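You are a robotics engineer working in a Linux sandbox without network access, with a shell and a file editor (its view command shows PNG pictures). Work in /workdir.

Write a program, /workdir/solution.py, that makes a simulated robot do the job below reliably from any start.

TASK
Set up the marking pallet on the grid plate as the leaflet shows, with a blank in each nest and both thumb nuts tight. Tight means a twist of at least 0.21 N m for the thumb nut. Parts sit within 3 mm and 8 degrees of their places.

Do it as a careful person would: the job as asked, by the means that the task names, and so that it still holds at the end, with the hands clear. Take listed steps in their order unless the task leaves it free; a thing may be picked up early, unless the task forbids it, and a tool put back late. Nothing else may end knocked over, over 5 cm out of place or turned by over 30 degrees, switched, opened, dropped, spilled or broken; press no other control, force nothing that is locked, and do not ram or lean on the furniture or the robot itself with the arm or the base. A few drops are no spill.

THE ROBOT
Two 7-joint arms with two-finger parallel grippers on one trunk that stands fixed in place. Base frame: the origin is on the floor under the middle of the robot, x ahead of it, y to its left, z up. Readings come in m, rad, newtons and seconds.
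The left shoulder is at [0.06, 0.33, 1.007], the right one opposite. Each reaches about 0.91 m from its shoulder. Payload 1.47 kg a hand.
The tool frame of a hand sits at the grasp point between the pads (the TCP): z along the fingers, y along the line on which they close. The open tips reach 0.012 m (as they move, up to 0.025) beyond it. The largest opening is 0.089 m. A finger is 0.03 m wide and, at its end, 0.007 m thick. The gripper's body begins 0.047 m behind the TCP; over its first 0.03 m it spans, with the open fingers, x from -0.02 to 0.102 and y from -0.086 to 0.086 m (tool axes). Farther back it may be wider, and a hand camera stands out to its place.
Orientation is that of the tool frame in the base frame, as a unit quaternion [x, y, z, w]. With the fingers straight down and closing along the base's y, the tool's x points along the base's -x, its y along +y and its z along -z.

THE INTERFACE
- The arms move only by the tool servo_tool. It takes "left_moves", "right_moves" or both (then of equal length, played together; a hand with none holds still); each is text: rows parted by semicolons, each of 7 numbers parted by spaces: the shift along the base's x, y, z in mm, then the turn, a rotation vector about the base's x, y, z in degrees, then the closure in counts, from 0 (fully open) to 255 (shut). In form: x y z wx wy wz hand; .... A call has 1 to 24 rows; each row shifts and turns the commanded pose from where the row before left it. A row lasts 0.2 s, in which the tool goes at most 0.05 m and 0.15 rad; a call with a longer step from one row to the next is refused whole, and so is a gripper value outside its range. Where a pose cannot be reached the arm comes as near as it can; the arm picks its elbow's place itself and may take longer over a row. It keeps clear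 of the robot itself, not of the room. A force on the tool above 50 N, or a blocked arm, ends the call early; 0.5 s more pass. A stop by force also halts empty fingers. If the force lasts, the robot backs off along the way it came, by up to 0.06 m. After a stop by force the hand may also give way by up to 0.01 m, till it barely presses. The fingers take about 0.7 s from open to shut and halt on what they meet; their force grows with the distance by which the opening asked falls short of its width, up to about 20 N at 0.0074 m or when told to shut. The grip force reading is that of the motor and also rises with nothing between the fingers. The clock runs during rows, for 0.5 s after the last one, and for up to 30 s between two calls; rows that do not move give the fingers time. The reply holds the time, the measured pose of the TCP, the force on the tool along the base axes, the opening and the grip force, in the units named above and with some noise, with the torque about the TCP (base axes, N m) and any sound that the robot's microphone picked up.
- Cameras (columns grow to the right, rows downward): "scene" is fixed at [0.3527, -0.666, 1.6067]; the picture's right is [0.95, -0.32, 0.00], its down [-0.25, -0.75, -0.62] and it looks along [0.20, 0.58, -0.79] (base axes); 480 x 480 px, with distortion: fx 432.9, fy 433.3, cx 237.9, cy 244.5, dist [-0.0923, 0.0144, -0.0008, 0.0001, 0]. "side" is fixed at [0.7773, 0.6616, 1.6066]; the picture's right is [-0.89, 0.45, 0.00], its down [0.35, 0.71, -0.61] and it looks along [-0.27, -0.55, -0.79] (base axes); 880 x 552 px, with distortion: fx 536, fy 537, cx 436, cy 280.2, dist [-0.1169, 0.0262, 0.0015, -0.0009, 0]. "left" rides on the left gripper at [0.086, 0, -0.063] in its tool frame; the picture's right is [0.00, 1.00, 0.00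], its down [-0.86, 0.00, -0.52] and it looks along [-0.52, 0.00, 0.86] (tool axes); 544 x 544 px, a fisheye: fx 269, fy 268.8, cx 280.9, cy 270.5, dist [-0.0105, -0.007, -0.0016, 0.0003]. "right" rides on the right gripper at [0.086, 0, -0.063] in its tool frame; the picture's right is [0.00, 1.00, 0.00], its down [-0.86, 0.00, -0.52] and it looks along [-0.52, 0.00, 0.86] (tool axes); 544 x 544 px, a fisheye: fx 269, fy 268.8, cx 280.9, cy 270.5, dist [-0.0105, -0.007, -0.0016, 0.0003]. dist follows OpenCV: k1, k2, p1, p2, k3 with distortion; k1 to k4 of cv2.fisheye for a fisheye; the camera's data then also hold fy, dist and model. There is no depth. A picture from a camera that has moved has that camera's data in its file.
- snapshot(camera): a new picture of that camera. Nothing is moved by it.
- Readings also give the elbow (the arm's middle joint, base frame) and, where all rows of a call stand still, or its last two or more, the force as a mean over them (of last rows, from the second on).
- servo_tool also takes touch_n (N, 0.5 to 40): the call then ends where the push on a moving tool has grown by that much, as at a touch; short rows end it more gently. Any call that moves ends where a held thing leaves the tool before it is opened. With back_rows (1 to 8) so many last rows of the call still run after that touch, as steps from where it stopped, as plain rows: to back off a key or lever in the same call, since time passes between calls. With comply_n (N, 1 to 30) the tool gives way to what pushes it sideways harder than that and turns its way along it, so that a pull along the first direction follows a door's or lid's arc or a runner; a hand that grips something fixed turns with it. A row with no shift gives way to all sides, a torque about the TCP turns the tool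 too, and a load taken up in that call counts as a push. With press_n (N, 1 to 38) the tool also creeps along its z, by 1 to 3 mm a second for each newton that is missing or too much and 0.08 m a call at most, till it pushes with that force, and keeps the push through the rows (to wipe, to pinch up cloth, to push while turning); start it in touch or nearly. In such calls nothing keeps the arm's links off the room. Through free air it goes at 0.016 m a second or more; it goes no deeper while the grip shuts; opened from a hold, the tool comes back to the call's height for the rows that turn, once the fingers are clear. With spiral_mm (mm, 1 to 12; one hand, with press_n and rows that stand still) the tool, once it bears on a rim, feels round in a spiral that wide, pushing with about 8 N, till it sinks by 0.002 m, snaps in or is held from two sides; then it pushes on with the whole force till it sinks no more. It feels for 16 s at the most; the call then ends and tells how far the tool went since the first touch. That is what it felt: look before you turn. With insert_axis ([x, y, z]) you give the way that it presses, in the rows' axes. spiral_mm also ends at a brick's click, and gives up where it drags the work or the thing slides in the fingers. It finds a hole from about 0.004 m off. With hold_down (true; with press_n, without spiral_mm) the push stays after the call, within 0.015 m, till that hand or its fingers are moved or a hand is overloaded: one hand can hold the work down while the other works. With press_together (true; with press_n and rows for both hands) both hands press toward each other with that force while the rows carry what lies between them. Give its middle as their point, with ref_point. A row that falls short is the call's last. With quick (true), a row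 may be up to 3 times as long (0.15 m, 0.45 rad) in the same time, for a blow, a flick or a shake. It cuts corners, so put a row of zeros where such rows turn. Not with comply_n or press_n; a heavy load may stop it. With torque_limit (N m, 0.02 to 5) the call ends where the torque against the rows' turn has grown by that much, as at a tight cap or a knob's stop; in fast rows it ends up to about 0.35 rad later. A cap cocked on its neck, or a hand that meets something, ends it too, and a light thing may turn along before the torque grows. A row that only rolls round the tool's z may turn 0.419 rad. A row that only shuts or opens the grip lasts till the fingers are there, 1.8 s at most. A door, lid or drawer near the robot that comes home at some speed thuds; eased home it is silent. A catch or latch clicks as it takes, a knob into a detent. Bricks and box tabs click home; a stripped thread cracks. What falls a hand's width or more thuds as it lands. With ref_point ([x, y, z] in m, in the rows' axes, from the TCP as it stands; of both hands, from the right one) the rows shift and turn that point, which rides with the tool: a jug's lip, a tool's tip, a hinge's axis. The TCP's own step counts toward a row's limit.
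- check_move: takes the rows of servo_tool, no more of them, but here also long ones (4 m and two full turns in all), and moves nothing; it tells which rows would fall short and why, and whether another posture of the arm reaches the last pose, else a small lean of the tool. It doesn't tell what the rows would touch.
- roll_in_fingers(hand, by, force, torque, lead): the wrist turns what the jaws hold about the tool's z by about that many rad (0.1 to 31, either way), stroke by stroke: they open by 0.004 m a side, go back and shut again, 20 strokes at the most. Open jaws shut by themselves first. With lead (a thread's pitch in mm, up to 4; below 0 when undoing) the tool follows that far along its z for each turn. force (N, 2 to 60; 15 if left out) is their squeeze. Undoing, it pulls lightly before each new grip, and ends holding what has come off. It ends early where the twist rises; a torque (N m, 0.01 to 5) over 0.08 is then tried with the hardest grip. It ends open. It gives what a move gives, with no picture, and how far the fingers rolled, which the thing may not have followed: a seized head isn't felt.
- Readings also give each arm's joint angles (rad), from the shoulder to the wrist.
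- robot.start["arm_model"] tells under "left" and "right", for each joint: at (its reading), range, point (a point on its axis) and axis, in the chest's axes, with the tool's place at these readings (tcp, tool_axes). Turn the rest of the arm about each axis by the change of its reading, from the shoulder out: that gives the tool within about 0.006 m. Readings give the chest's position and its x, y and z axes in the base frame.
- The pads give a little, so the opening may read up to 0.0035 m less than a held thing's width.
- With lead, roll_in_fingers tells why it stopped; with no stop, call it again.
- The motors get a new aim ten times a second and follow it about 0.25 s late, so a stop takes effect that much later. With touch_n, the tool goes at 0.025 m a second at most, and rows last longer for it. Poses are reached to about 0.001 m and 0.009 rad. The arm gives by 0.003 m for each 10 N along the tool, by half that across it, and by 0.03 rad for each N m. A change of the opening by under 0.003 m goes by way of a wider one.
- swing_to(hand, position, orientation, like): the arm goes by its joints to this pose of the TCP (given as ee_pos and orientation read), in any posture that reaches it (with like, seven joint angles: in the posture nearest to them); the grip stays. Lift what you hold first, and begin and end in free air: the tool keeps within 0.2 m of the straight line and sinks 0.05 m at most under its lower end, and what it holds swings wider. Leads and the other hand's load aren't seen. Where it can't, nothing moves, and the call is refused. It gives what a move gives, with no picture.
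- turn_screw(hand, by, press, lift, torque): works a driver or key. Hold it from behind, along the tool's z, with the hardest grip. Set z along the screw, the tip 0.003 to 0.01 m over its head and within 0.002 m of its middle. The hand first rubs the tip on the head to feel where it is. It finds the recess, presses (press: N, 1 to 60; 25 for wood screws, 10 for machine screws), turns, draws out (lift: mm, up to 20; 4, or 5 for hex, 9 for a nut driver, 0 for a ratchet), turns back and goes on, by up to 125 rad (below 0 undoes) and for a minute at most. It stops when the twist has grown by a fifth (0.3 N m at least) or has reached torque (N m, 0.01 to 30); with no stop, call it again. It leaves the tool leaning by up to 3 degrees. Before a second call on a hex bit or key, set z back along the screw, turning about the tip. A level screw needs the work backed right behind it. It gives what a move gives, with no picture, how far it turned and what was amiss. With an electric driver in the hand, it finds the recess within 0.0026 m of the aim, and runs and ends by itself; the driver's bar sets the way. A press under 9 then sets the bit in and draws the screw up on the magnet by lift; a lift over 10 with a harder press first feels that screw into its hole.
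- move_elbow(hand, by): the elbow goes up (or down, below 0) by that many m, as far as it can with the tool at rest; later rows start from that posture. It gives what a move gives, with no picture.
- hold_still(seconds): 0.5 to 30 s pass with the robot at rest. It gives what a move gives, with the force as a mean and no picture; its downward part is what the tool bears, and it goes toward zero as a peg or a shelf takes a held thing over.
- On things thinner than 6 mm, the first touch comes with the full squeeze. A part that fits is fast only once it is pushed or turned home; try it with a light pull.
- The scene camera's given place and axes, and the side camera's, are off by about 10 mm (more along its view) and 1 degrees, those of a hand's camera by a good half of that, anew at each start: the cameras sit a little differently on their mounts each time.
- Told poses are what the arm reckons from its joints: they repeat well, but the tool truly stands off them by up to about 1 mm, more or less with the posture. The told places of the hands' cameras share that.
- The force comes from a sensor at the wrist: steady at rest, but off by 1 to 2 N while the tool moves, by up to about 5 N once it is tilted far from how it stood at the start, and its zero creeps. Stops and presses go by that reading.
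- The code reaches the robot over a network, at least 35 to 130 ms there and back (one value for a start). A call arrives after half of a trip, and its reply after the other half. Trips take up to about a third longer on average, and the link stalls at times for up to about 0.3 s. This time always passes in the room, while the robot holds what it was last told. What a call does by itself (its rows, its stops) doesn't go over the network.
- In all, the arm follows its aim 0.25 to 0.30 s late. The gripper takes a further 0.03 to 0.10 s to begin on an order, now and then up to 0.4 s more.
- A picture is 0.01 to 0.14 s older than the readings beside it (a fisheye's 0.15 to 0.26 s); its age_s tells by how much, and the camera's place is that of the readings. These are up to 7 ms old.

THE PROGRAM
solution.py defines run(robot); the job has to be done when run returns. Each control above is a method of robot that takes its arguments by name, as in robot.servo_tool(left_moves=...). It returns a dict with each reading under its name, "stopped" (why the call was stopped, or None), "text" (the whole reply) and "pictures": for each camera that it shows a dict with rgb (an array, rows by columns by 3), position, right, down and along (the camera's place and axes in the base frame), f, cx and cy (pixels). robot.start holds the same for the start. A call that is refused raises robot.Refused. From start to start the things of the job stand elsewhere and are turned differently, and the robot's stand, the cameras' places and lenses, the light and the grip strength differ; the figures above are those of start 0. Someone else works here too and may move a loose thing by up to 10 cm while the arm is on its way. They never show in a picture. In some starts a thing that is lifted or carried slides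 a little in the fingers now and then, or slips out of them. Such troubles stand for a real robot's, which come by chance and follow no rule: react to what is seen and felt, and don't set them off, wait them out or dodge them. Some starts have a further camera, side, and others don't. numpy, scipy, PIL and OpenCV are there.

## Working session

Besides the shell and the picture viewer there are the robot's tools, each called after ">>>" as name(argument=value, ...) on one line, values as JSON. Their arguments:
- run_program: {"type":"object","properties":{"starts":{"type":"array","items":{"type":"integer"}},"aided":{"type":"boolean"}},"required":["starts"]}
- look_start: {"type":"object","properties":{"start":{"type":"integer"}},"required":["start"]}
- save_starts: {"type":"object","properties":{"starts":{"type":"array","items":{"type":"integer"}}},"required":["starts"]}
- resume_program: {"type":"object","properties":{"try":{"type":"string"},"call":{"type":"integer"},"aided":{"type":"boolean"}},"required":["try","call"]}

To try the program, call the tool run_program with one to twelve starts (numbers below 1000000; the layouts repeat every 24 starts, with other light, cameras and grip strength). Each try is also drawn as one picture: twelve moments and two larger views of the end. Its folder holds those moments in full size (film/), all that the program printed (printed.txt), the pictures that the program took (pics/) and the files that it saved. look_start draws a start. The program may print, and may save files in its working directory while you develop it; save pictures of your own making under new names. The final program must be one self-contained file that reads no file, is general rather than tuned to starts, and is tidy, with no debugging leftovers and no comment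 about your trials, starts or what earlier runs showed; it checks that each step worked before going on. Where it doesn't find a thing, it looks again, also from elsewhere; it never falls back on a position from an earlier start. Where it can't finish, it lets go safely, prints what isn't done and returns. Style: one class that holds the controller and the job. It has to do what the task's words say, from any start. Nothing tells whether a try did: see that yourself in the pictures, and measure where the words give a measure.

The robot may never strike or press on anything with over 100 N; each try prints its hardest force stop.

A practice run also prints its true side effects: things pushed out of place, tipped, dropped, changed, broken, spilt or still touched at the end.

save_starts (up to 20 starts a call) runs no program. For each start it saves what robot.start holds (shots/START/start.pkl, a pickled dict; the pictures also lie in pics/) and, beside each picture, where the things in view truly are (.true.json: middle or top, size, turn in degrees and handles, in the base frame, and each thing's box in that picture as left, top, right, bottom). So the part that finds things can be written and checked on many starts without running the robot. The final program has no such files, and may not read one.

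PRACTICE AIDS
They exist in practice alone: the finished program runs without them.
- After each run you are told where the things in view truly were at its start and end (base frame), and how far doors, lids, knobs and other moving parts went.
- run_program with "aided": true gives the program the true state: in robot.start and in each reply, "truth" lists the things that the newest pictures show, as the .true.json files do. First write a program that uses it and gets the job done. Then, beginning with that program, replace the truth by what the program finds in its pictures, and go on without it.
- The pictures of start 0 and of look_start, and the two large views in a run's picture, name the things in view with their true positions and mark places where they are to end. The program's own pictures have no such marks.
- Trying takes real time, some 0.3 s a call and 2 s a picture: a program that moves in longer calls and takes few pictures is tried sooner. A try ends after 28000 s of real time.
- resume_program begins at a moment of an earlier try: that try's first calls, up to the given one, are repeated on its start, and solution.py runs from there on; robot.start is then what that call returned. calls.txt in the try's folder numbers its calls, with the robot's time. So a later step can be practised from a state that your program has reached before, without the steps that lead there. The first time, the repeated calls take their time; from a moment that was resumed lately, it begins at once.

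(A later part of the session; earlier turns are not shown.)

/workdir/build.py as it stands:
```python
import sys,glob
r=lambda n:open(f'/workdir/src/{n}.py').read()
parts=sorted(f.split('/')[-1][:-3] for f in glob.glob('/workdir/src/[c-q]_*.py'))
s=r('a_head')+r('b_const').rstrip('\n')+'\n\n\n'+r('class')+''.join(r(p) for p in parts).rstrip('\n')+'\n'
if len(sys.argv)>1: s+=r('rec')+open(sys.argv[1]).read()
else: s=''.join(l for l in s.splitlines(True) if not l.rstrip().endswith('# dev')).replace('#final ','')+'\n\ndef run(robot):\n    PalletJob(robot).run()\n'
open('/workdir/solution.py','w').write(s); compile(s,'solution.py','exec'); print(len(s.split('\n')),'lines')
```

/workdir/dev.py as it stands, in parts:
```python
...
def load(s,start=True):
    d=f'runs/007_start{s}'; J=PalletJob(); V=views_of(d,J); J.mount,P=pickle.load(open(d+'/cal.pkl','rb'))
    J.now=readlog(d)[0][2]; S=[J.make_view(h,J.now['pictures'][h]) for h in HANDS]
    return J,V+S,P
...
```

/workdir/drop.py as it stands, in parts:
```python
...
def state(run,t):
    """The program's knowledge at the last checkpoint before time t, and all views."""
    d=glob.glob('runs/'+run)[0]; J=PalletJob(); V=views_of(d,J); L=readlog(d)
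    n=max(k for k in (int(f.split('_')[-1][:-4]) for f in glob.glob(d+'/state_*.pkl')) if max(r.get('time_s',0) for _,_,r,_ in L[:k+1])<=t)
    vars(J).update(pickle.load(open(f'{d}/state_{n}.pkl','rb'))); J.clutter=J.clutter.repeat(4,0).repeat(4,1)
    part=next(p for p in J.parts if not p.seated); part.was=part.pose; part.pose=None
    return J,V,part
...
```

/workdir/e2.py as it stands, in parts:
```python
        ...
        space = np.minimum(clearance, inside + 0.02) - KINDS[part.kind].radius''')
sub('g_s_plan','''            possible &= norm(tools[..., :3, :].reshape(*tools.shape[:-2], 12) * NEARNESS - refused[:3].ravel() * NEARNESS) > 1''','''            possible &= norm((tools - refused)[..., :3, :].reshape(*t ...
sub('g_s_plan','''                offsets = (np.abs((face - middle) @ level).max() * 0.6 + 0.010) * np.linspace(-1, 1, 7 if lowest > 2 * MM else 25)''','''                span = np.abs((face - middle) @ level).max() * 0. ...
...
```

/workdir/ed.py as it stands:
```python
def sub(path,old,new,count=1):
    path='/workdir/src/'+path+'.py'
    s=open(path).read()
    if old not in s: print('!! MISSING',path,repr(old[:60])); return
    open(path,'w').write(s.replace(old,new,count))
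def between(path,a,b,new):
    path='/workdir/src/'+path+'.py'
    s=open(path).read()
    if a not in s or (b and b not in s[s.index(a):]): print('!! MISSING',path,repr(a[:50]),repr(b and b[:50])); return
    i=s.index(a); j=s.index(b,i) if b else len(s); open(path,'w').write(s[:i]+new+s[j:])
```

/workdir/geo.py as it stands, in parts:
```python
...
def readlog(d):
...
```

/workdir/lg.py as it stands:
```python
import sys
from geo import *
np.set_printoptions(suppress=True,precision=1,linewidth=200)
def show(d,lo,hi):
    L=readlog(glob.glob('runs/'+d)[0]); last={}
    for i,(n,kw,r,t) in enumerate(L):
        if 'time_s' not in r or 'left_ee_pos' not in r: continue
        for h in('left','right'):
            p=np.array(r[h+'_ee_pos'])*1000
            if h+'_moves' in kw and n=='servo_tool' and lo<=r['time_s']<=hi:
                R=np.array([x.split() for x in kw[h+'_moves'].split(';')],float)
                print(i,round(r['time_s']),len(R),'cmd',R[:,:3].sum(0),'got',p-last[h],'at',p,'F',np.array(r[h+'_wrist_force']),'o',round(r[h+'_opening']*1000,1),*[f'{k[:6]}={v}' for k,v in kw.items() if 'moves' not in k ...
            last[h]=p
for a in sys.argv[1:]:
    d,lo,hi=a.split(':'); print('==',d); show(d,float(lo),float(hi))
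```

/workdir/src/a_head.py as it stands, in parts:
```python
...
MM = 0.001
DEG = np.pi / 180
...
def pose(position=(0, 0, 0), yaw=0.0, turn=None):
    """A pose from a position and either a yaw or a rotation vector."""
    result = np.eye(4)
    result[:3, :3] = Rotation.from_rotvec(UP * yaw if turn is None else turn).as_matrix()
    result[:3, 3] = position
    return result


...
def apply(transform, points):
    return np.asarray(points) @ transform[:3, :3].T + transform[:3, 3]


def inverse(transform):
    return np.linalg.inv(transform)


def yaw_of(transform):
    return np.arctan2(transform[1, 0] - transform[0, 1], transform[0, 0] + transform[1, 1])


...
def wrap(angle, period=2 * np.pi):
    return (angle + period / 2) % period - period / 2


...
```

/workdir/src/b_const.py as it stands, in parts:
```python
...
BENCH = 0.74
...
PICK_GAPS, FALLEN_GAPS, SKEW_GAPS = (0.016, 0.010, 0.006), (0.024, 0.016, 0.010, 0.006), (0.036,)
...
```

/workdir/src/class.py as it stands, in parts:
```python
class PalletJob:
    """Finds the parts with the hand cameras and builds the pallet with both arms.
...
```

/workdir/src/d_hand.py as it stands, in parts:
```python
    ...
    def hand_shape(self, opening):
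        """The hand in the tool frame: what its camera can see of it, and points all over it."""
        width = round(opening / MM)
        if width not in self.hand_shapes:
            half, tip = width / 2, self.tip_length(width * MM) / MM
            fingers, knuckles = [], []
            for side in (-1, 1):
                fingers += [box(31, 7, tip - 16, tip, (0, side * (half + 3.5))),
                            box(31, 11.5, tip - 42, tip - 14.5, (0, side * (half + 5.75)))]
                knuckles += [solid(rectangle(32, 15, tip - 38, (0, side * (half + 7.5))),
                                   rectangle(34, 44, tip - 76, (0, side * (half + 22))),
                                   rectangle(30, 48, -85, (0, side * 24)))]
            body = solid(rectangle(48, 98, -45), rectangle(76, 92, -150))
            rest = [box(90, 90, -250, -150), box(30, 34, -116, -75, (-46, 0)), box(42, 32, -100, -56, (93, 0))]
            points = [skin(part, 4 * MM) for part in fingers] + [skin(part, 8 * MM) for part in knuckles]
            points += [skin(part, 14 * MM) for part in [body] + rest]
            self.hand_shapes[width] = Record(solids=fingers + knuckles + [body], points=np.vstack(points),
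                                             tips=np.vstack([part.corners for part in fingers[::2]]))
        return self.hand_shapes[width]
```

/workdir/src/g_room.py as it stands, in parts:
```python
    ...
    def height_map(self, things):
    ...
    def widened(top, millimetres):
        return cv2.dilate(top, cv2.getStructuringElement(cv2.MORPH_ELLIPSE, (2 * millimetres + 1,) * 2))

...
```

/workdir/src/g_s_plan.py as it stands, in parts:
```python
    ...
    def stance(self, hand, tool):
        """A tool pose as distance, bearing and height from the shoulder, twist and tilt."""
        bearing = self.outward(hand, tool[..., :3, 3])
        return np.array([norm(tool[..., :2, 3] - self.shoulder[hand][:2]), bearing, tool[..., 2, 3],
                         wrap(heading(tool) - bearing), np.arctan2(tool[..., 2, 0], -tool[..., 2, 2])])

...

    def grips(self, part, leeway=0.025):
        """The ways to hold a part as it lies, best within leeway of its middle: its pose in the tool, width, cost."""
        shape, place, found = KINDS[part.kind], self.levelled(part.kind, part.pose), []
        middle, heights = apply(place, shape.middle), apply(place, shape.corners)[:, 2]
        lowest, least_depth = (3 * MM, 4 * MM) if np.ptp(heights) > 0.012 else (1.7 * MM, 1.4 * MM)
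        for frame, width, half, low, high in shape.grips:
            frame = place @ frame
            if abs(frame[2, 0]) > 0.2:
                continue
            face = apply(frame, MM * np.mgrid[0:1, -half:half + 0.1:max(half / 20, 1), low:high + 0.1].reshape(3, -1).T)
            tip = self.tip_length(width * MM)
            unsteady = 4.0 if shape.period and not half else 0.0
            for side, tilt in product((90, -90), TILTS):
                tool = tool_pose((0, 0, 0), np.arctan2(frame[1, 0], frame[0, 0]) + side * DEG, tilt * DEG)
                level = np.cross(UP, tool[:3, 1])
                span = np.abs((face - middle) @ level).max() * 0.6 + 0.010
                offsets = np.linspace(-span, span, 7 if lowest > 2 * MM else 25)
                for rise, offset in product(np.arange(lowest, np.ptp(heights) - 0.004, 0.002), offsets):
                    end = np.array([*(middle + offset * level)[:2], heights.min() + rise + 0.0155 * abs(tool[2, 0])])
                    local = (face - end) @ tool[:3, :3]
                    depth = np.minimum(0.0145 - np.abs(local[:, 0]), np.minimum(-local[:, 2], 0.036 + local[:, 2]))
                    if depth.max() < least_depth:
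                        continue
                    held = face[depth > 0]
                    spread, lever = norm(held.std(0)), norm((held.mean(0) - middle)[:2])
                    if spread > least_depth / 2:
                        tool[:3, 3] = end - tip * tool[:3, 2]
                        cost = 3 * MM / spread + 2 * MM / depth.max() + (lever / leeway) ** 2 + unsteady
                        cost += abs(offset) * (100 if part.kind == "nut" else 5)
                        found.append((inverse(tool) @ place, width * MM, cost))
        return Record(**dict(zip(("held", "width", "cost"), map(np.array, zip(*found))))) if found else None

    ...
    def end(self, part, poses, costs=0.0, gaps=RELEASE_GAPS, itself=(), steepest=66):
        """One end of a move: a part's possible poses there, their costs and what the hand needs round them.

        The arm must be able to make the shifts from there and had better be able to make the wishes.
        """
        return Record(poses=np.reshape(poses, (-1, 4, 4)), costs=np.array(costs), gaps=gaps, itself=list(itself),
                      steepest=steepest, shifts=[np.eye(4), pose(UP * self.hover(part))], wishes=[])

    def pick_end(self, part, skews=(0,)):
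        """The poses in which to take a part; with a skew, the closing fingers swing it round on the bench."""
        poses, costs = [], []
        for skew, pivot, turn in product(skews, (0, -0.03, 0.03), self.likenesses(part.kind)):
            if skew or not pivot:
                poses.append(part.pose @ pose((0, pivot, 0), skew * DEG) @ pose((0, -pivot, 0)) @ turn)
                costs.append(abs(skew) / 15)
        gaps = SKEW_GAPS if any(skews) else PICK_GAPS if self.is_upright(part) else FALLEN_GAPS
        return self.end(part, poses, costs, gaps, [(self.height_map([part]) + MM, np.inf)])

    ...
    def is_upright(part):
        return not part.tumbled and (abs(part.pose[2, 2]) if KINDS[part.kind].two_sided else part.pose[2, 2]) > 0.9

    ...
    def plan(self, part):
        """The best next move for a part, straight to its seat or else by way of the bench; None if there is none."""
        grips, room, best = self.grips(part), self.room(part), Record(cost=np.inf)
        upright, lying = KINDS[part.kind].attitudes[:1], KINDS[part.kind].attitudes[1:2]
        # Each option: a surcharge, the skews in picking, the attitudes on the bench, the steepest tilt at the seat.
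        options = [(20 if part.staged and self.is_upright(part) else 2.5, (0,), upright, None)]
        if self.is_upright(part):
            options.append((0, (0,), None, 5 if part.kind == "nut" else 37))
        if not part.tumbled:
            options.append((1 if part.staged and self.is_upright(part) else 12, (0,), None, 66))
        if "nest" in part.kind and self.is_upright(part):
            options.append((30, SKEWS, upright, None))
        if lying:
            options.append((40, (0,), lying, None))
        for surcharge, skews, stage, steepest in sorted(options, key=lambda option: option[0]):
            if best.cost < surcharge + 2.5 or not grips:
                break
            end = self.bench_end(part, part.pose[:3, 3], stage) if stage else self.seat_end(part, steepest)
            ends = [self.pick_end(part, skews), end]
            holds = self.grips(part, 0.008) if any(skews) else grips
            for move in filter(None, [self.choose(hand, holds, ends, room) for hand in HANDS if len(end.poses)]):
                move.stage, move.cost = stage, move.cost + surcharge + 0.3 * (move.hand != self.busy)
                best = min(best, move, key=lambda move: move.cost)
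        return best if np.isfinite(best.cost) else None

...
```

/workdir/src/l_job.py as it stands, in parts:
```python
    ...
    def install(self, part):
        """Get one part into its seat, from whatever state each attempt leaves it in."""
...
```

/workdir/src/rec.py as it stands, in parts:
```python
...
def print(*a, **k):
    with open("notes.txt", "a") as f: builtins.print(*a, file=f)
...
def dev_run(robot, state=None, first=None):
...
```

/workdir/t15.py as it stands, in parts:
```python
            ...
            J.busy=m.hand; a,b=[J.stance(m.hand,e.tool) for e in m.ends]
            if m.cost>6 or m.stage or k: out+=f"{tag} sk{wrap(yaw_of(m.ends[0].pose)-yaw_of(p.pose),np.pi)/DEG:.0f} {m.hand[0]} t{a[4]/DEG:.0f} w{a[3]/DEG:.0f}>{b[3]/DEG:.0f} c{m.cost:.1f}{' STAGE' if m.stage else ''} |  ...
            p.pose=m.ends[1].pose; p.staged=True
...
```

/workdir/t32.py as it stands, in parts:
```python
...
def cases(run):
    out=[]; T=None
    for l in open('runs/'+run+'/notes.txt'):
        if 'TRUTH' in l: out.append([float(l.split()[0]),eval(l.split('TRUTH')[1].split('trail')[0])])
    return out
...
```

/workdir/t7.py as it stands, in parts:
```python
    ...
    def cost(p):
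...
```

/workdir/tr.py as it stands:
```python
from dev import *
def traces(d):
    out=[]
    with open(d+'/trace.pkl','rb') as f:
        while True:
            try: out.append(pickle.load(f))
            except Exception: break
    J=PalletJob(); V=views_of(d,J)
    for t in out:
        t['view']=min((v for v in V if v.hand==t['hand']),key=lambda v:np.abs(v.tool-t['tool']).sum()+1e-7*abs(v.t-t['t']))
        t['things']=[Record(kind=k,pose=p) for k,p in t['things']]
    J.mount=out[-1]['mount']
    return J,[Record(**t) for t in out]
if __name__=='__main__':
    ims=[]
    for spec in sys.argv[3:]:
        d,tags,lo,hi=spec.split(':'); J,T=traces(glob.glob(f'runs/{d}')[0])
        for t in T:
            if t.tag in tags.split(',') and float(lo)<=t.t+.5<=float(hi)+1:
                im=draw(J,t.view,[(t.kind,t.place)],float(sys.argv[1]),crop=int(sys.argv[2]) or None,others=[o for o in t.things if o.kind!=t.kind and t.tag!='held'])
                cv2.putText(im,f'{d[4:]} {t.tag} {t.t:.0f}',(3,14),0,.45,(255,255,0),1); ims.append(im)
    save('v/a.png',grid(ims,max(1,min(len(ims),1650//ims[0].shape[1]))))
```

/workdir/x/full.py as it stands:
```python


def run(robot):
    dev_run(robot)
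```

View /workdir/v/a.png

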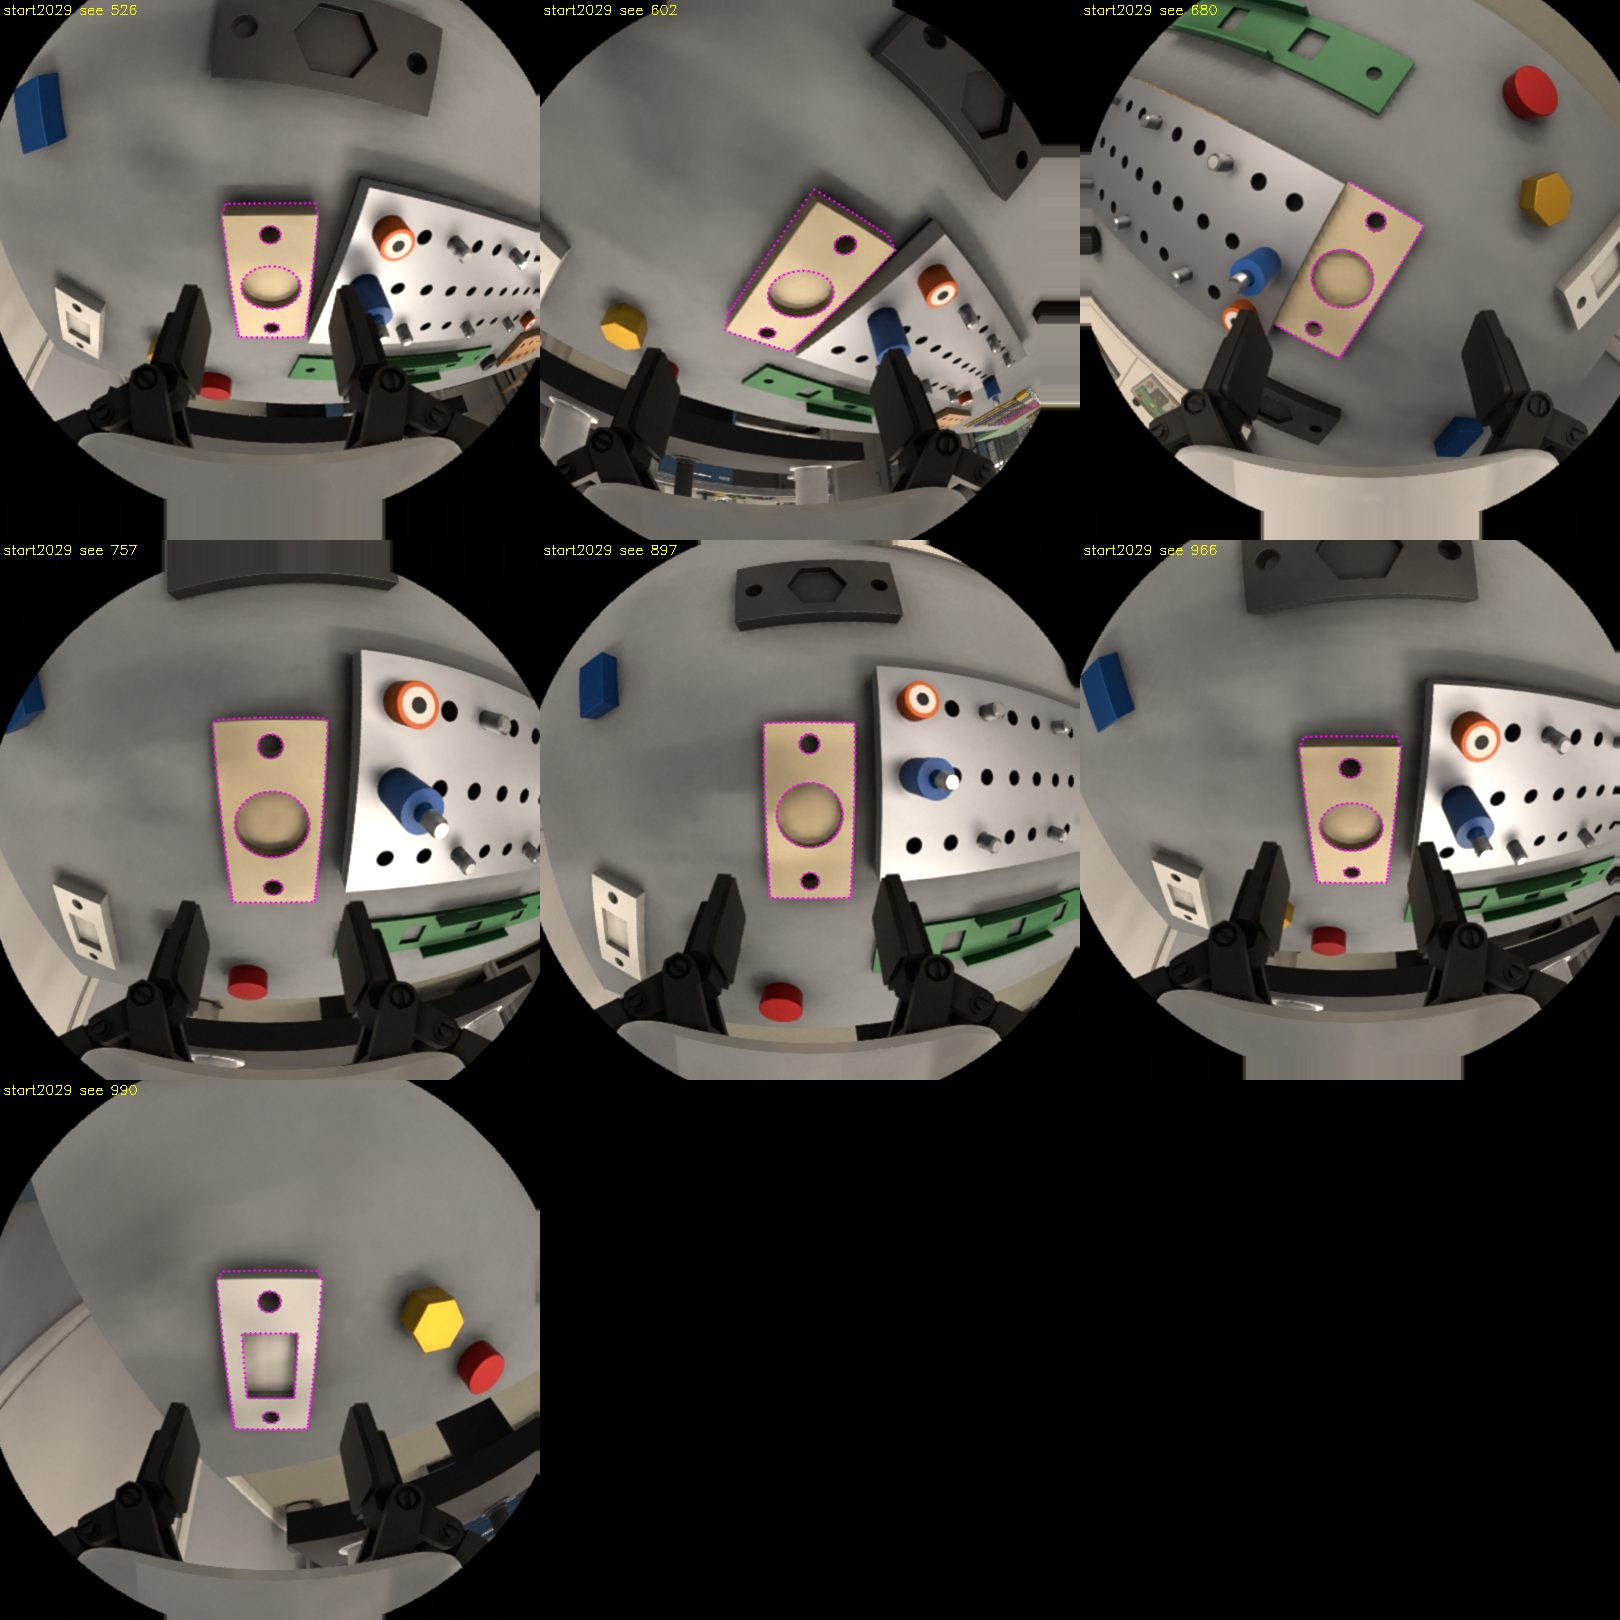

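```bash
cd /workdir; cp -r src src_bak5; cat > e3.py <<'E'
from ed import *
sub('d_hand','tip - 42, tip - 14.5,','tip - 42, tip - 7.5,')
sub('g_s_plan','''    def grips(self, part, leeway=0.025):
        """The ways to hold a part as it lies, best within leeway of its middle: its pose in the tool, width, cost."""''','''    def grips(self, part, skewed=False):
        """The ways to hold a part as it lies: its pose in the tool frame, the width and a cost.

        Fingers that are to swing it round must be low and near its middle.
        """''')
sub('g_s_plan','(lever / leeway) ** 2','(lever / (0.008 if skewed else 0.025)) ** 2')
sub('g_s_plan','''        for frame, width, half, low, high in shape.grips:
            frame = place @ frame''','''        rises = np.arange(lowest, np.ptp(heights) - 0.004, 0.002)[:1 if skewed else None]
        for frame, width, half, low, high in shape.grips:
            frame = place @ frame''')
sub('g_s_plan','product(np.arange(lowest, np.ptp(heights) - 0.004, 0.002), offsets)','product(rises, offsets)')
sub('g_s_plan','self.grips(part, 0.008) if','self.grips(part, skewed=True) if')
sub('g_s_plan','''        gaps = SKEW_GAPS if any(skews) else PICK_GAPS if self.is_upright(part) else FALLEN_GAPS
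        return self.end(part, poses, costs, gaps, [(self.height_map([part]) + MM, np.inf)])''','''        top = self.height_map([part])
        if any(skews):
            # The tips come down as the wide open fingers close, so they must not start over the part.
            return self.end(part, poses, costs, SKEW_GAPS, [(self.widened(2 * top - BENCH, 2), np.inf)])
        return self.end(part, poses, costs, PICK_GAPS if self.is_upright(part) else FALLEN_GAPS, [(top + MM, np.inf)])''')
E
python e3.py; python build.py x/full.py; cat x/res.py; cat > t34.py <<'E'
from drop import *
# re-plan every part of some runs from the logged states
for run in sys.argv[1:]:
    d='runs/'+run; J=PalletJob(); out=[]
    for f in sorted(glob.glob(d+'/state_*.pkl'),key=lambda f:int(f.split('_')[-1][:-4])):
        vars(J).update(pickle.load(open(f,'rb'))); J.clutter=J.clutter.repeat(4,0).repeat(4,1)
        part=next(p for p in J.parts if not p.seated)
        if part.pose is None: continue
        m=J.plan(part); out.append(f'{m.cost:.1f}' if m else 'NONE')
        if not m or m.cost>20:
            print('  ',f,part.kind,m and ((J.stance(m.hand,m.ends[0].tool)[3:]/DEG).round(),'skew',round(wrap(yaw_of(m.ends[0].pose@inverse(part.pose)),np.pi)/DEG),'tool in part',(apply(inverse(part.pose),apply(m.ends[0].tool,(0,0,.0226)))/MM).round()))
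    print(run,' '.join(out))
    print('  was',' '.join(l.split('cost')[1].split()[0] for p,l in zip(['']+open(d+'/notes.txt').readlines(),open(d+'/notes.txt')) if '== call' in p and 'PICK' in l),flush=True)
E
(python t34.py 025_start2023 025_start2024 025_start2018 025_start2031 025_start2037 & python t34.py 025_start2026 025_start2029 025_start2034 025_start2038 025_start2039; wait)
```

```text
1993 lines


def run(robot):
    dev_run(robot, state="/workdir/runs/015_start3/state_294.pkl")
   runs/025_start2023/state_229.pkl round nest (array([69., 10.]), 'skew', -10, 'tool in part', array([ 5., -0.,  6.]))
025_start2023 1.9 2.8 2.6 3.7 1.5 3.0 3.6 1.5 4.6 2.3 38.3 1.0 2.8 2.3 0.9 1.1 0.8 2.0 2.9
  was 1.9 2.8 2.6 3.7 1.5 3.0 3.6 1.5 4.6 2.3 37.4 0.8 2.8 2.3 0.9 1.0 0.8 2.0 2.9
   runs/025_start2026/state_252.pkl oblong nest (array([-38.,  42.]), 'skew', 30, 'tool in part', array([  7., -12.,  13.]))
025_start2026 1.8 2.4 1.5 1.7 2.6 4.1 3.8 2.2 2.3 2.0 5.3 41.1 2.7 2.3 0.9 1.1 0.8 3.3 6.1
  was 1.8 2.3 1.5 1.7 2.6 4.1 3.8 2.2 2.3 2.0 4.5 40.2 2.7 2.3 0.9 1.1 0.8 3.3 6.1
   runs/025_start2024/state_247.pkl hexagon nest (array([-47.,  55.]), 'skew', 30, 'tool in part', array([ 14., -24.,  16.]))
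025_start2024 1.8 4.6 2.1 3.5 1.5 3.0 3.3 1.4 2.6 2.3 3.0 1.5 47.1 2.3 1.5 2.5 1.5 2.5 3.3
  was 1.8 4.6 2.1 3.5 1.5 3.0 3.3 1.4 2.6 2.3 3.0 1.4 41.0 2.3 1.5 2.5 1.5 2.5 3.3
025_start2029 1.5 3.3 1.5 2.7 1.5 1.5 2.1 0.9 4.0 2.0 3.0 1.2 6.5 2.3 1.1 1.8 1.0 6.3 2.3
  was 1.5 3.2 1.5 2.7 1.5 1.5 2.1 0.9 4.0 2.0 3.0 1.0 5.4 2.3 1.1 1.8 1.0 6.3 2.3
   runs/025_start2018/state_324.pkl target (array([65., 62.]), 'skew', -15, 'tool in part', array([ 1., -4.,  9.]))
025_start2018 3.3 1.8 2.2 3.4 1.8 3.7 3.7 0.9 2.4 54.4 2.7 1.0 4.5 2.4 0.9 1.1 0.7 2.0 3.0
  was 3.3 1.8 2.2 3.2 1.8 3.7 3.6 0.9 2.4 54.4 2.7 0.8 4.3 2.4 0.9 1.1 0.7 2.0 3.0
025_start2034 1.8 3.3 2.6 4.2 2.6 3.5 3.3 4.6 2.7 2.0 2.3 1.0 5.3 2.3 0.9 2.5 0.7 4.8 5.0
  was 1.8 3.4 2.6 4.2 2.6 3.5 3.3 4.4 2.7 2.0 2.3 0.8 3.9 2.3 0.9 2.5 0.7 4.8 5.0
025_start2031 1.8 3.5 1.5 2.4 1.5 1.8 2.3 0.9 3.9 6.8 3.0 1.2 2.8 2.5 2.4 1.3 0.6 5.0 2.3
  was 1.8 3.5 1.5 2.4 1.5 1.8 2.3 0.9 3.9 6.8 3.0 1.0 2.8 2.5 2.4 1.3 0.6 5.0 2.3
025_start2038 1.8 2.6 1.6 4.5 2.3 5.0 6.1 2.9 3.4 6.1 3.0 1.5 4.8 2.6 1.6 2.6 2.2 4.9 5.2
  was 1.8 2.6 1.6 4.5 2.3 5.0 6.1 2.9 3.4 6.1 3.0 1.4 3.8 2.6 1.6 2.6 2.2 4.9 5.2
025_start2037 1.5 2.8 1.5 2.3 1.5 1.5 1.2 1.2 3.9 2.0 2.6 1.0 2.8 2.3 1.3 1.1 1.3 2.0 2.8
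  was 1.5 2.7 1.5 2.3 1.5 1.5 1.2 1.2 3.9 2.0 2.6 0.8 2.7 2.3 1.3 1.1 1.3 2.0 2.6
025_start2039 1.8 4.2 3.7 3.7 1.5 6.8 3.8 1.9 4.9 2.3 3.2 4.1 3.2 3.2 1.1 1.7 0.9 5.5 3.4
  was 1.8 4.2 3.7 3.7 1.5 6.8 3.8 1.9 4.9 2.3 3.1 4.1 3.2 3.2 1.1 1.7 0.9 5.5 3.4
```

```bash
cd /workdir; cat > x/res.py <<'E'


def run(robot):
    t = robot.start["time_s"]
    state = min([(392, "2023/state_229"), (435, "2024/state_247"), (419, "2026/state_252")], key=lambda s: abs(s[0] - t))[1]
    dev_run(robot, state=f"/workdir/runs/025_start{state}.pkl", first=lambda J: J.install(next(p for p in J.parts if not p.seated)))
E
python build.py x/res.py; grep "== call" runs/025_start2023/notes.txt | sed -n 11p; grep "== call" runs/025_start2024/notes.txt | sed -n 13p; grep "== call" runs/025_start2026/notes.txt | sed -n 12p; sed -n 227,233p runs/025_start2023/calls.txt | cut -c1-100
```

```text
1995 lines
 392 == call 229 rss 269 cpu 53
 435 == call 247 rss 248 cpu 54
 419 == call 252 rss 271 cpu 56
227 390.3 s servo_tool
228 391.9 s servo_tool
229 392.0 s snapshot
230 393.3 s check_move
231 398.5 s servo_tool
232 398.7 s check_move
233 402.9 s servo_tool
```

>>> resume_program(try="025_start2023", call=229)

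```text
start 2023: the program ran to its end; ended at 541 s after 80 calls; force stops 0; side effects: none; picture: runs/026_start2023/film.png
truly, at the start (base frame, m): grid plate middle [0.645, 0.131, 0.771], turned -86.0 degrees; locating pin middle [0.711, -0.213, 0.755], turned -80.0 degrees; locating pin middle [0.614, -0.041, 0.755], turned 88.0 degrees; locating pin middle [0.63, -0.133, 0.755], turned -116.0 degrees; locating pin middle [0.788, -0.167, 0.755], turned 107.0 degrees; locating pin middle [0.516, -0.347, 0.755], turned 83.0 degrees; locating pin middle [0.718, -0.135, 0.755], turned -53.0 degrees; camera target middle [0.667, -0.145, 0.753], turned -127.0 degrees; camera target middle [0.724, -0.09, 0.753], turned 75.0 degrees; round nest middle [0.793, 0.376, 0.747], turned -7.0 degrees; cylinder cap middle [0.505, 0.481, 0.75], turned -157.0 degrees; oblong nest middle [0.608, 0.464, 0.747], turned 1.0 degrees; spool cover middle [0.495, 0.365, 0.75], turned -111.0 degrees; hexagon nest middle [0.662, 0.347, 0.747], turned 71.0 degrees; gland blank middle [0.487, 0.297, 0.75], turned 110.0 degrees; marking mask middle [0.464, 0.069, 0.749], turned -85.0 degrees
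truly, at the end (base frame, m): grid plate middle [0.645, 0.131, 0.771], turned -86.0 degrees; locating pin middle [0.61, 0.054, 0.761], turned -61.0 degrees; locating pin middle [0.601, 0.204, 0.761], turned 166.0 degrees; locating pin middle [0.681, 0.209, 0.761], turned -80.0 degrees; locating pin middle [0.685, 0.134, 0.761], turned 127.0 degrees; locating pin middle [0.69, 0.059, 0.761], turned 117.0 degrees; locating pin middle [0.605, 0.129, 0.761], turned -20.0 degrees; camera target middle [0.613, 0.004, 0.76], turned -109.0 degrees; camera target middle [0.677, 0.259, 0.76], turned 93.0 degrees; round nest middle [0.641, 0.207, 0.767], turned 94.0 degrees; cylinder cap middle [0.505, 0.481, 0.75], turned -157.0 degrees; oblong nest middle [0.608, 0.464, 0.747], turned 1.0 degrees; spool cover middle [0.495, 0.365, 0.75], turned -111.0 degrees; hexagon nest middle [0.662, 0.347, 0.747], turned 71.0 degrees; gland blank middle [0.487, 0.297, 0.75], turned 110.0 degrees; marking mask middle [0.464, 0.069, 0.749], turned -85.0 degrees
 540   seat round nest [ 0.8  0.3 -4.1] support 0.79 407 merit 0.77
```

>>> resume_program(try="025_start2024", call=247)

```text
start 2024: the program ran to its end; ended at 552 s after 56 calls; force stops 0; side effects: none; picture: runs/027_start2024/film.png
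truly, at the start (base frame, m): grid plate middle [0.696, 0.034, 0.771], turned -86.0 degrees; locating pin middle [0.715, -0.278, 0.755], turned -126.0 degrees; locating pin middle [0.516, -0.152, 0.755], turned 75.0 degrees; locating pin middle [0.549, -0.408, 0.755], turned -81.0 degrees; locating pin middle [0.702, -0.189, 0.755], turned 42.0 degrees; locating pin middle [0.726, -0.315, 0.755], turned 162.0 degrees; locating pin middle [0.635, -0.24, 0.755], turned 61.0 degrees; camera target middle [0.443, -0.135, 0.753], turned 47.0 degrees; camera target middle [0.437, -0.069, 0.753], turned 117.0 degrees; round nest middle [0.595, 0.289, 0.747], turned -65.0 degrees; cylinder cap middle [0.459, 0.453, 0.75], turned 46.0 degrees; oblong nest middle [0.714, 0.415, 0.747], turned -112.0 degrees; spool cover middle [0.482, 0.257, 0.75], turned 29.0 degrees; hexagon nest middle [0.87, 0.361, 0.747], turned -166.0 degrees; gland blank middle [0.773, 0.29, 0.75], turned 167.0 degrees; marking mask middle [0.504, 0.05, 0.749], turned -94.0 degrees
truly, at the end (base frame, m): grid plate middle [0.696, 0.034, 0.771], turned -86.0 degrees; locating pin middle [0.736, 0.037, 0.761], turned -165.0 degrees; locating pin middle [0.652, 0.106, 0.761], turned 139.0 degrees; locating pin middle [0.741, -0.038, 0.761], turned -52.0 degrees; locating pin middle [0.731, 0.112, 0.761], turned 60.0 degrees; locating pin middle [0.662, -0.043, 0.761], turned 176.0 degrees; locating pin middle [0.657, 0.031, 0.761], turned 15.0 degrees; camera target middle [0.665, -0.093, 0.76], turned 36.0 degrees; camera target middle [0.728, 0.162, 0.76], turned 141.0 degrees; round nest middle [0.692, 0.109, 0.767], turned -87.0 degrees; cylinder cap middle [0.459, 0.453, 0.75], turned 46.0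 degrees; oblong nest middle [0.697, 0.034, 0.767], turned -86.0 degrees; spool cover middle [0.482, 0.257, 0.75], turned 29.0 degrees; hexagon nest middle [0.702, -0.04, 0.767], turned -87.0 degrees; gland blank middle [0.773, 0.29, 0.75], turned 167.0 degrees; marking mask middle [0.504, 0.05, 0.749], turned -94.0 degrees
 552   seat hexagon nest [  1.    0.4 -10.8] support 0.86 412 merit 0.79
```

```bash
cd /workdir; for d in $(ls -d runs/02[67]*); do echo $d; grep -v "again\|seeds\|touch\|press\|  plate\|== call" $d/notes.txt | cut -c1-150; done
```

```text
runs/026_start2023
 392 PICK round nest left tilt/twist [10.  69.1] roll 0.0 cost 38.3 gap 0.036 stage at [793.5 375.  740. ]
 403   see round nest [-0.2  0.5] 0.0 merit 0.91
 409   shut 0.0 miss [-1.6 -0.8  3. ] grip 22.5
round nest: the fingers did not close on it.
 442   candidate [856.8 391.8 747. ] up 1.0 False 1.41 1.42
 442 PICK round nest left tilt/twist [ 42.  -67.5] roll -0.0 cost 81.0 gap 0.036 stage at [856.8 391.8 740. ]
 447   see round nest [ 0.5 -0.4] -0.0 merit 0.93
 451   shut 0.0 miss [ 0.1  0.2 -0. ] grip 21.3
round nest: the fingers did not close on it.
 498   candidate [855.5 370.6 747.1] up 1.0 False 1.41 1.42
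 498 PICK round nest left tilt/twist [ 55. -55.] roll 0.0 cost 49.0 gap 0.036 stage at [855.5 370.6 740.1]
 503   see round nest [-0.1  0.1] 0.1 merit 0.87
 508   shut 50.5 miss [-2.1  0.4  1. ] grip 27.4
 516   down [773.5 393.5 740. ] 1.0 0.0 [0.1 0.3 0.8]
 518 PICK round nest left tilt/twist [ 0.  -5.3] roll 0.0 cost 3.1 gap 0.016  at [773.5 393.5 740. ]
 522   see round nest [-2.4 -0.2] -1.4 merit 0.93
 527   shut 50.2 miss [-0.1 -0.2 -0.4] grip 27.7
 532 PUT round nest tilt/twist [ 0.  16.2] gap 0.004 joints [ 0.1  0.5  0.1  1.8 -0.1  0.9  0.3]
 532   held [ 0.3 -0.2  7.7  3.6] foot [ 0.1 -0.1] support 0.82 490 merit 0.82
 540   seat round nest [ 0.8  0.3 -4.1] support 0.79 407 merit 0.77
END 540.5
runs/027_start2024
 435 PICK hexagon nest left tilt/twist [ 55.  -47.3] roll 0.0 cost 47.1 gap 0.036 stage at [872.3 361.3 740. ]
 441   see hexagon nest [-0.8 -0.3] 0.0 merit 0.66
 446   shut 52.4 miss [-3.4  0.9  2. ] grip 27.6
hexagon nest: the fingers did not close on it.
 493   candidate [873.1 364.3 747. ] up 1.0 False 0.98 0.97
 493 PICK hexagon nest left tilt/twist [ 55.  -57.7] roll -0.0 cost 17.1 gap 0.016 stage at [873.1 364.3 740. ]
 498   see hexagon nest [ 0.3 -0.1] 0.2 merit 0.63
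 503   shut 50.0 miss [ 0.5  0.8 -0.3] grip 27.2
 517   down [ 665.5 -222.5  740. ] 1.0 0.0 [0.9 0.3 0.2]
 520 PICK hexagon nest right tilt/twist [  0.  -72.5] roll 0.0 cost 3.3 gap 0.016  at [ 665.5 -222.5  740. ]
 532   see hexagon nest [-0.2  0.7] -0.3 merit 0.69
 537   shut 50.0 miss [-0.2 -0.7 -0.2] grip 27.7
 542 PUT hexagon nest tilt/twist [  0.  -21.4] gap 0.007 joints [ 0.5  0.9 -0.1  1.1  0.1  1.2  0.3]
 542   held [ 0.  -0.5  6.7  7. ] foot [-0.2 -0.3] support 0.73 493 merit 0.62
 552   seat hexagon nest [  1.    0.4 -10.8] support 0.86 412 merit 0.79
END 551.5
```

```bash
cd /workdir; python lg.py 026_start2023:402:413 025_start2023:402:412 026_start2023:446:455| cut -c1-190; python - <<'E'
from geo import *
for d in ('runs/026_start2023','runs/025_start2023'):
  for n,kw,r,t in readlog(d):
    if 403<r.get('time_s',0)<413 and n=='servo_tool': print(r['time_s'],r['left_wrist_torque'],r['left_grip_force'],r['left_joint angles'],[ (k,r[k]) for k in r if 'sound' in k], r['text'][-120:].replace('\n',' | '))
E
python tr.py 1 540 026_start2023:see,candidate:400:505 2>&1 | tail -1
```

```text
== 026_start2023
4 403 18 cmd [ 367.3 -187.7 -167.7] got [ 366.6 -188.  -168.8] at [786.5 372.1 811.9] F [ 0.5 -0.4  0. ] o 86.5 
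6 406 12 cmd [  0.5   0.8 -43.9] got [  1.7   1.2 -41.8] at [788.2 373.3 770.1] F [ 0.1 -0.8  2.6] o 86.8 touch_=7 
7 407 3 cmd [-1.2 -0.4 -2.1] got [-0.5  0.4 -0.1] at [787.7 373.7 770. ] F [ 1.4 -0.5  3.1] o 86.8 
8 409 2 cmd [0. 0. 0.] got [ 0.4 -0.1  1.2] at [788.1 373.6 771.2] F [ 0.5 -0.3  6.2] o 0.0 
9 411 2 cmd [0. 0. 0.] got [ 0.6 -0.3 -0.1] at [788.7 373.3 771.1] F [ 0.7 -0.5  0. ] o 86.5 
10 412 4 cmd [ 0.  0. 45.] got [-2.3 -0.3 40.5] at [786.4 373.  811.6] F [ 0.6 -0.4  0. ] o 86.5 
== 025_start2023
233 403 18 cmd [ 367.5 -187.9 -165.8] got [ 367.4 -188.7 -165.3] at [787.1 371.6 815.5] F [ 0.5 -0.5  0. ] o 86.5 
235 406 12 cmd [ -0.1   1.3 -45.5] got [  0.3   1.8 -45.5] at [787.4 373.4 770. ] F [ 0.1 -0.2  2. ] o 86.5 touch_=7 
236 408 2 cmd [0. 0. 0.] got [ 3.1  0.1 11. ] at [790.5 373.5 781. ] F [ 0.3 -0.3 12.7] o 0.0 
237 410 2 cmd [0. 0. 0.] got [ 0.3  0.4 -0.3] at [790.8 373.9 780.7] F [ 0.7 -0.4  0.1] o 86.8 
238 412 4 cmd [ 0.  0. 45.] got [-3.8 -0.1 33.8] at [787.  373.8 814.5] F [ 0.5 -0.5  0.2] o 86.8 
== 026_start2023
30 447 13 cmd [22.8 49.6 -1.8] got [23.  50.2 -1.3] at [813.4 436.7 815.7] F [1.  1.1 1. ] o 86.1 
32 450 12 cmd [  0.3  -1.  -45.5] got [  0.3  -1.3 -46. ] at [813.7 435.4 769.7] F [0.8 0.9 0.9] o 86.1 touch_=7 
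33 451 2 cmd [0. 0. 0.] got [0.1 0.5 0.4] at [813.8 435.9 770.1] F [0.8 1.8 3.5] o 0.0 
34 453 2 cmd [0. 0. 0.] got [ 0.3 -0.6 -0.7] at [814.1 435.3 769.4] F [0.7 0.9 1. ] o 86.5 
35 454 4 cmd [ 0.  0. 45.] got [-0.3 -0.2 44.8] at [813.8 435.1 814.2] F [0.9 1.  1. ] o 86.5 
405.8 [0.0, -0.02, 0.01] 0.8 [-0.152, 1.229, 0.367, 0.735, -0.548, 1.19, 1.438] [] -1.745] | chest position: [-0.0003, -0.0002, 1.007] | chest axes: [[1.0, 0.0, 0.0001], [0.0, 1.0, 0.0], [-0.0001, 0.0, 1.0]]
407.0 [-0.01, -0.07, 0.06] 1.7 [-0.157, 1.215, 0.367, 0.763, -0.553, 1.175, 1.44] [] -1.745] | chest position: [-0.0003, -0.0002, 1.007] | chest axes: [[1.0, 0.0, 0.0001], [0.0, 1.0, 0.0], [-0.0001, 0.0, 1.0]]
408.9 [0.06, 0.03, 0.04] 22.5 [-0.154, 1.215, 0.361, 0.759, -0.553, 1.178, 1.443] []  | chest position: [-0.0003, -0.0003, 1.007] | chest axes: [[1.0, 0.0, 0.0002], [0.0, 1.0, 0.0001], [-0.0002, -0.0001, 1.0]]
410.9 [0.07, 0.11, 0.03] 0.0 [-0.148, 1.222, 0.36, 0.744, -0.552, 1.185, 1.44] [] 4.538, -1.745] | chest position: [-0.0002, -0.0002, 1.007] | chest axes: [[1.0, 0.0, 0.0], [0.0, 1.0, 0.0], [0.0, 0.0, 1.0]]
412.3 [0.05, 0.1, 0.03] 0.1 [-0.147, 1.162, 0.363, 0.733, -0.527, 1.255, 1.419] [] 4.538, -1.745] | chest position: [-0.0002, -0.0002, 1.007] | chest axes: [[1.0, 0.0, 0.0], [0.0, 1.0, 0.0], [0.0, 0.0, 1.0]]
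406.1 [0.03, 0.01, 0.02] 0.2 [-0.152, 1.222, 0.361, 0.744, -0.543, 1.187, 1.436] [] -1.745] | chest position: [-0.0003, -0.0002, 1.007] | chest axes: [[1.0, 0.0, 0.0001], [0.0, 1.0, 0.0], [-0.0001, 0.0, 1.0]]
407.9 [-0.07, 0.1, 0.03] 22.8 [-0.148, 1.216, 0.363, 0.724, -0.539, 1.201, 1.433] []  | chest position: [-0.0005, -0.0003, 1.007] | chest axes: [[1.0, 0.0, 0.0003], [0.0, 1.0, 0.0001], [-0.0003, -0.0001, 1.0]]
410.0 [0.05, 0.11, 0.03] 0.1 [-0.147, 1.22, 0.36, 0.719, -0.534, 1.204, 1.429] [] 4.538, -1.745] | chest position: [-0.0002, -0.0002, 1.007] | chest axes: [[1.0, 0.0, 0.0], [0.0, 1.0, 0.0], [0.0, 0.0, 1.0]]
411.5 [0.08, 0.1, 0.03] 0.1 [-0.143, 1.168, 0.36, 0.712, -0.518, 1.269, 1.414] [] 4.538, -1.745] | chest position: [-0.0002, -0.0002, 1.007] | chest axes: [[1.0, 0.0, 0.0], [0.0, 1.0, 0.0], [0.0, 0.0, 1.0]]
```

View /workdir/v/a.png

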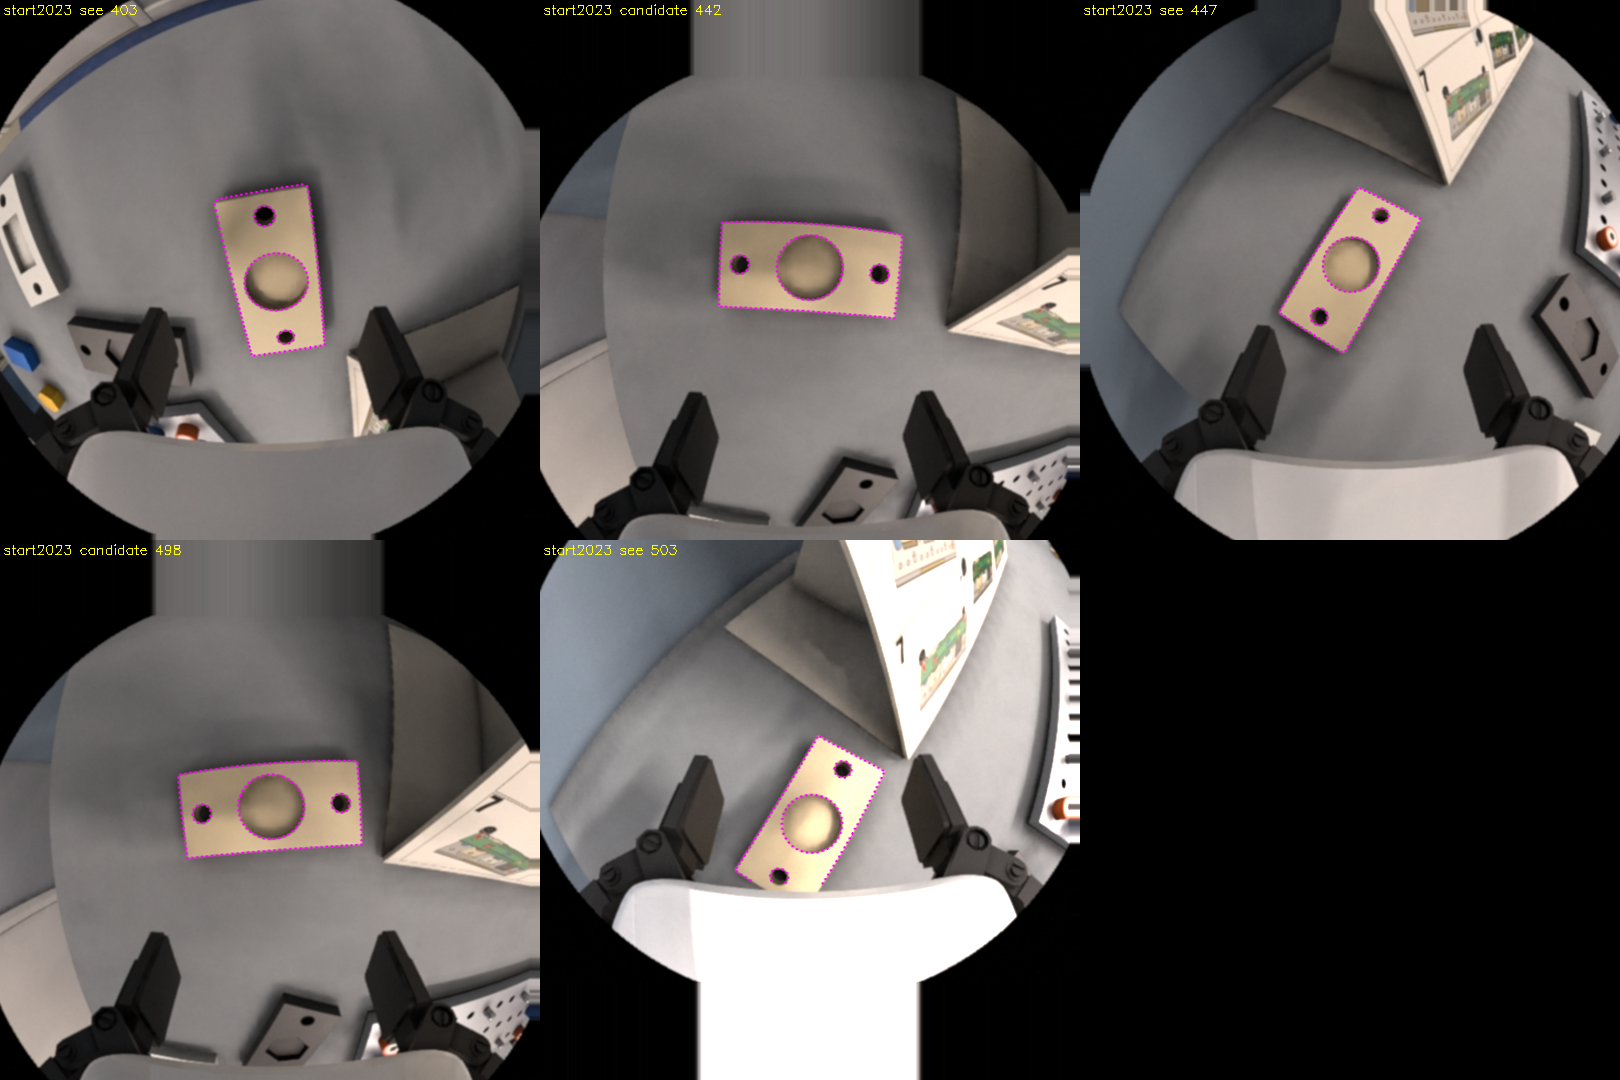

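```bash
cd /workdir; python - <<'E'
from geo import *
from scipy.spatial.transform import Rotation as R
np.set_printoptions(suppress=True,precision=3)
for d in ('runs/026_start2023',):
  for n,kw,r,t in readlog(d):
    if 400<r.get('time_s',0)<413 and 'left_ee_pos' in r:
        M=R.from_quat(r['left_orientation']).as_matrix(); print(n,r['time_s'],r['left_ee_pos'],'y',M[:,1],'z',M[:,2],r['left_wrist_force'],r['left_wrist_torque'],r['left_elbow'])
import pickle
from dev import *
s=pickle.load(open('runs/025_start2023/state_229.pkl','rb')); print(s['leaflet'].pose[:3,3])
E
ls runs/026_start2023/film; python - <<'E'
import cv2,glob
fs=sorted(glob.glob('/workdir/runs/026_start2023/film/*'))
ims=[cv2.imread(f) for f in fs[:4]]; print(ims[0].shape)
cv2.imwrite('/workdir/v/a.png',cv2.hconcat([cv2.resize(i[60:300,240:480],None,fx=2,fy=2,interpolation=cv2.INTER_CUBIC) for i in ims[:3]]))
E
```

```text
servo_tool 402.6 [0.7865, 0.3721, 0.8119] y [ 0.954 -0.299 -0.002] z [ 0.049  0.165 -0.985] [0.5, -0.4, 0.0] [0.05, 0.08, 0.02] [0.3491, 0.354, 1.0751]
servo_tool 405.8 [0.7882, 0.3733, 0.7701] y [ 0.954 -0.299  0.005] z [ 0.056  0.162 -0.985] [0.1, -0.8, 2.6] [0.0, -0.02, 0.01] [0.352, 0.356, 1.059]
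servo_tool 407.0 [0.7877, 0.3737, 0.77] y [ 0.952 -0.306  0.008] z [ 0.062  0.166 -0.984] [1.4, -0.5, 3.1] [-0.01, -0.07, 0.06] [0.351, 0.3571, 1.0631]
servo_tool 408.9 [0.7881, 0.3736, 0.7712] y [ 0.953 -0.304  0.007] z [ 0.062  0.171 -0.983] [0.5, -0.3, 6.2] [0.06, 0.03, 0.04] [0.3512, 0.3559, 1.0629]
servo_tool 410.9 [0.7887, 0.3733, 0.7711] y [ 0.953 -0.304  0.006] z [ 0.061  0.17  -0.984] [0.7, -0.5, 0.0] [0.07, 0.11, 0.03] [0.352, 0.355, 1.0608]
servo_tool 412.3 [0.7864, 0.373, 0.8116] y [ 0.953 -0.303  0.001] z [ 0.054  0.166 -0.985] [0.6, -0.4, 0.0] [0.05, 0.1, 0.03] [0.3478, 0.3539, 1.078]
[0.82 0.08 0.74]
00_0s.png
01_26s.png
02_49s.png
03_73s.png
04_121s.png
05_152s.png
06_185s.png
07_233s.png
08_290s.png
09_361s.png
10_450s.png
11_541s.png
(400, 640, 3)
```

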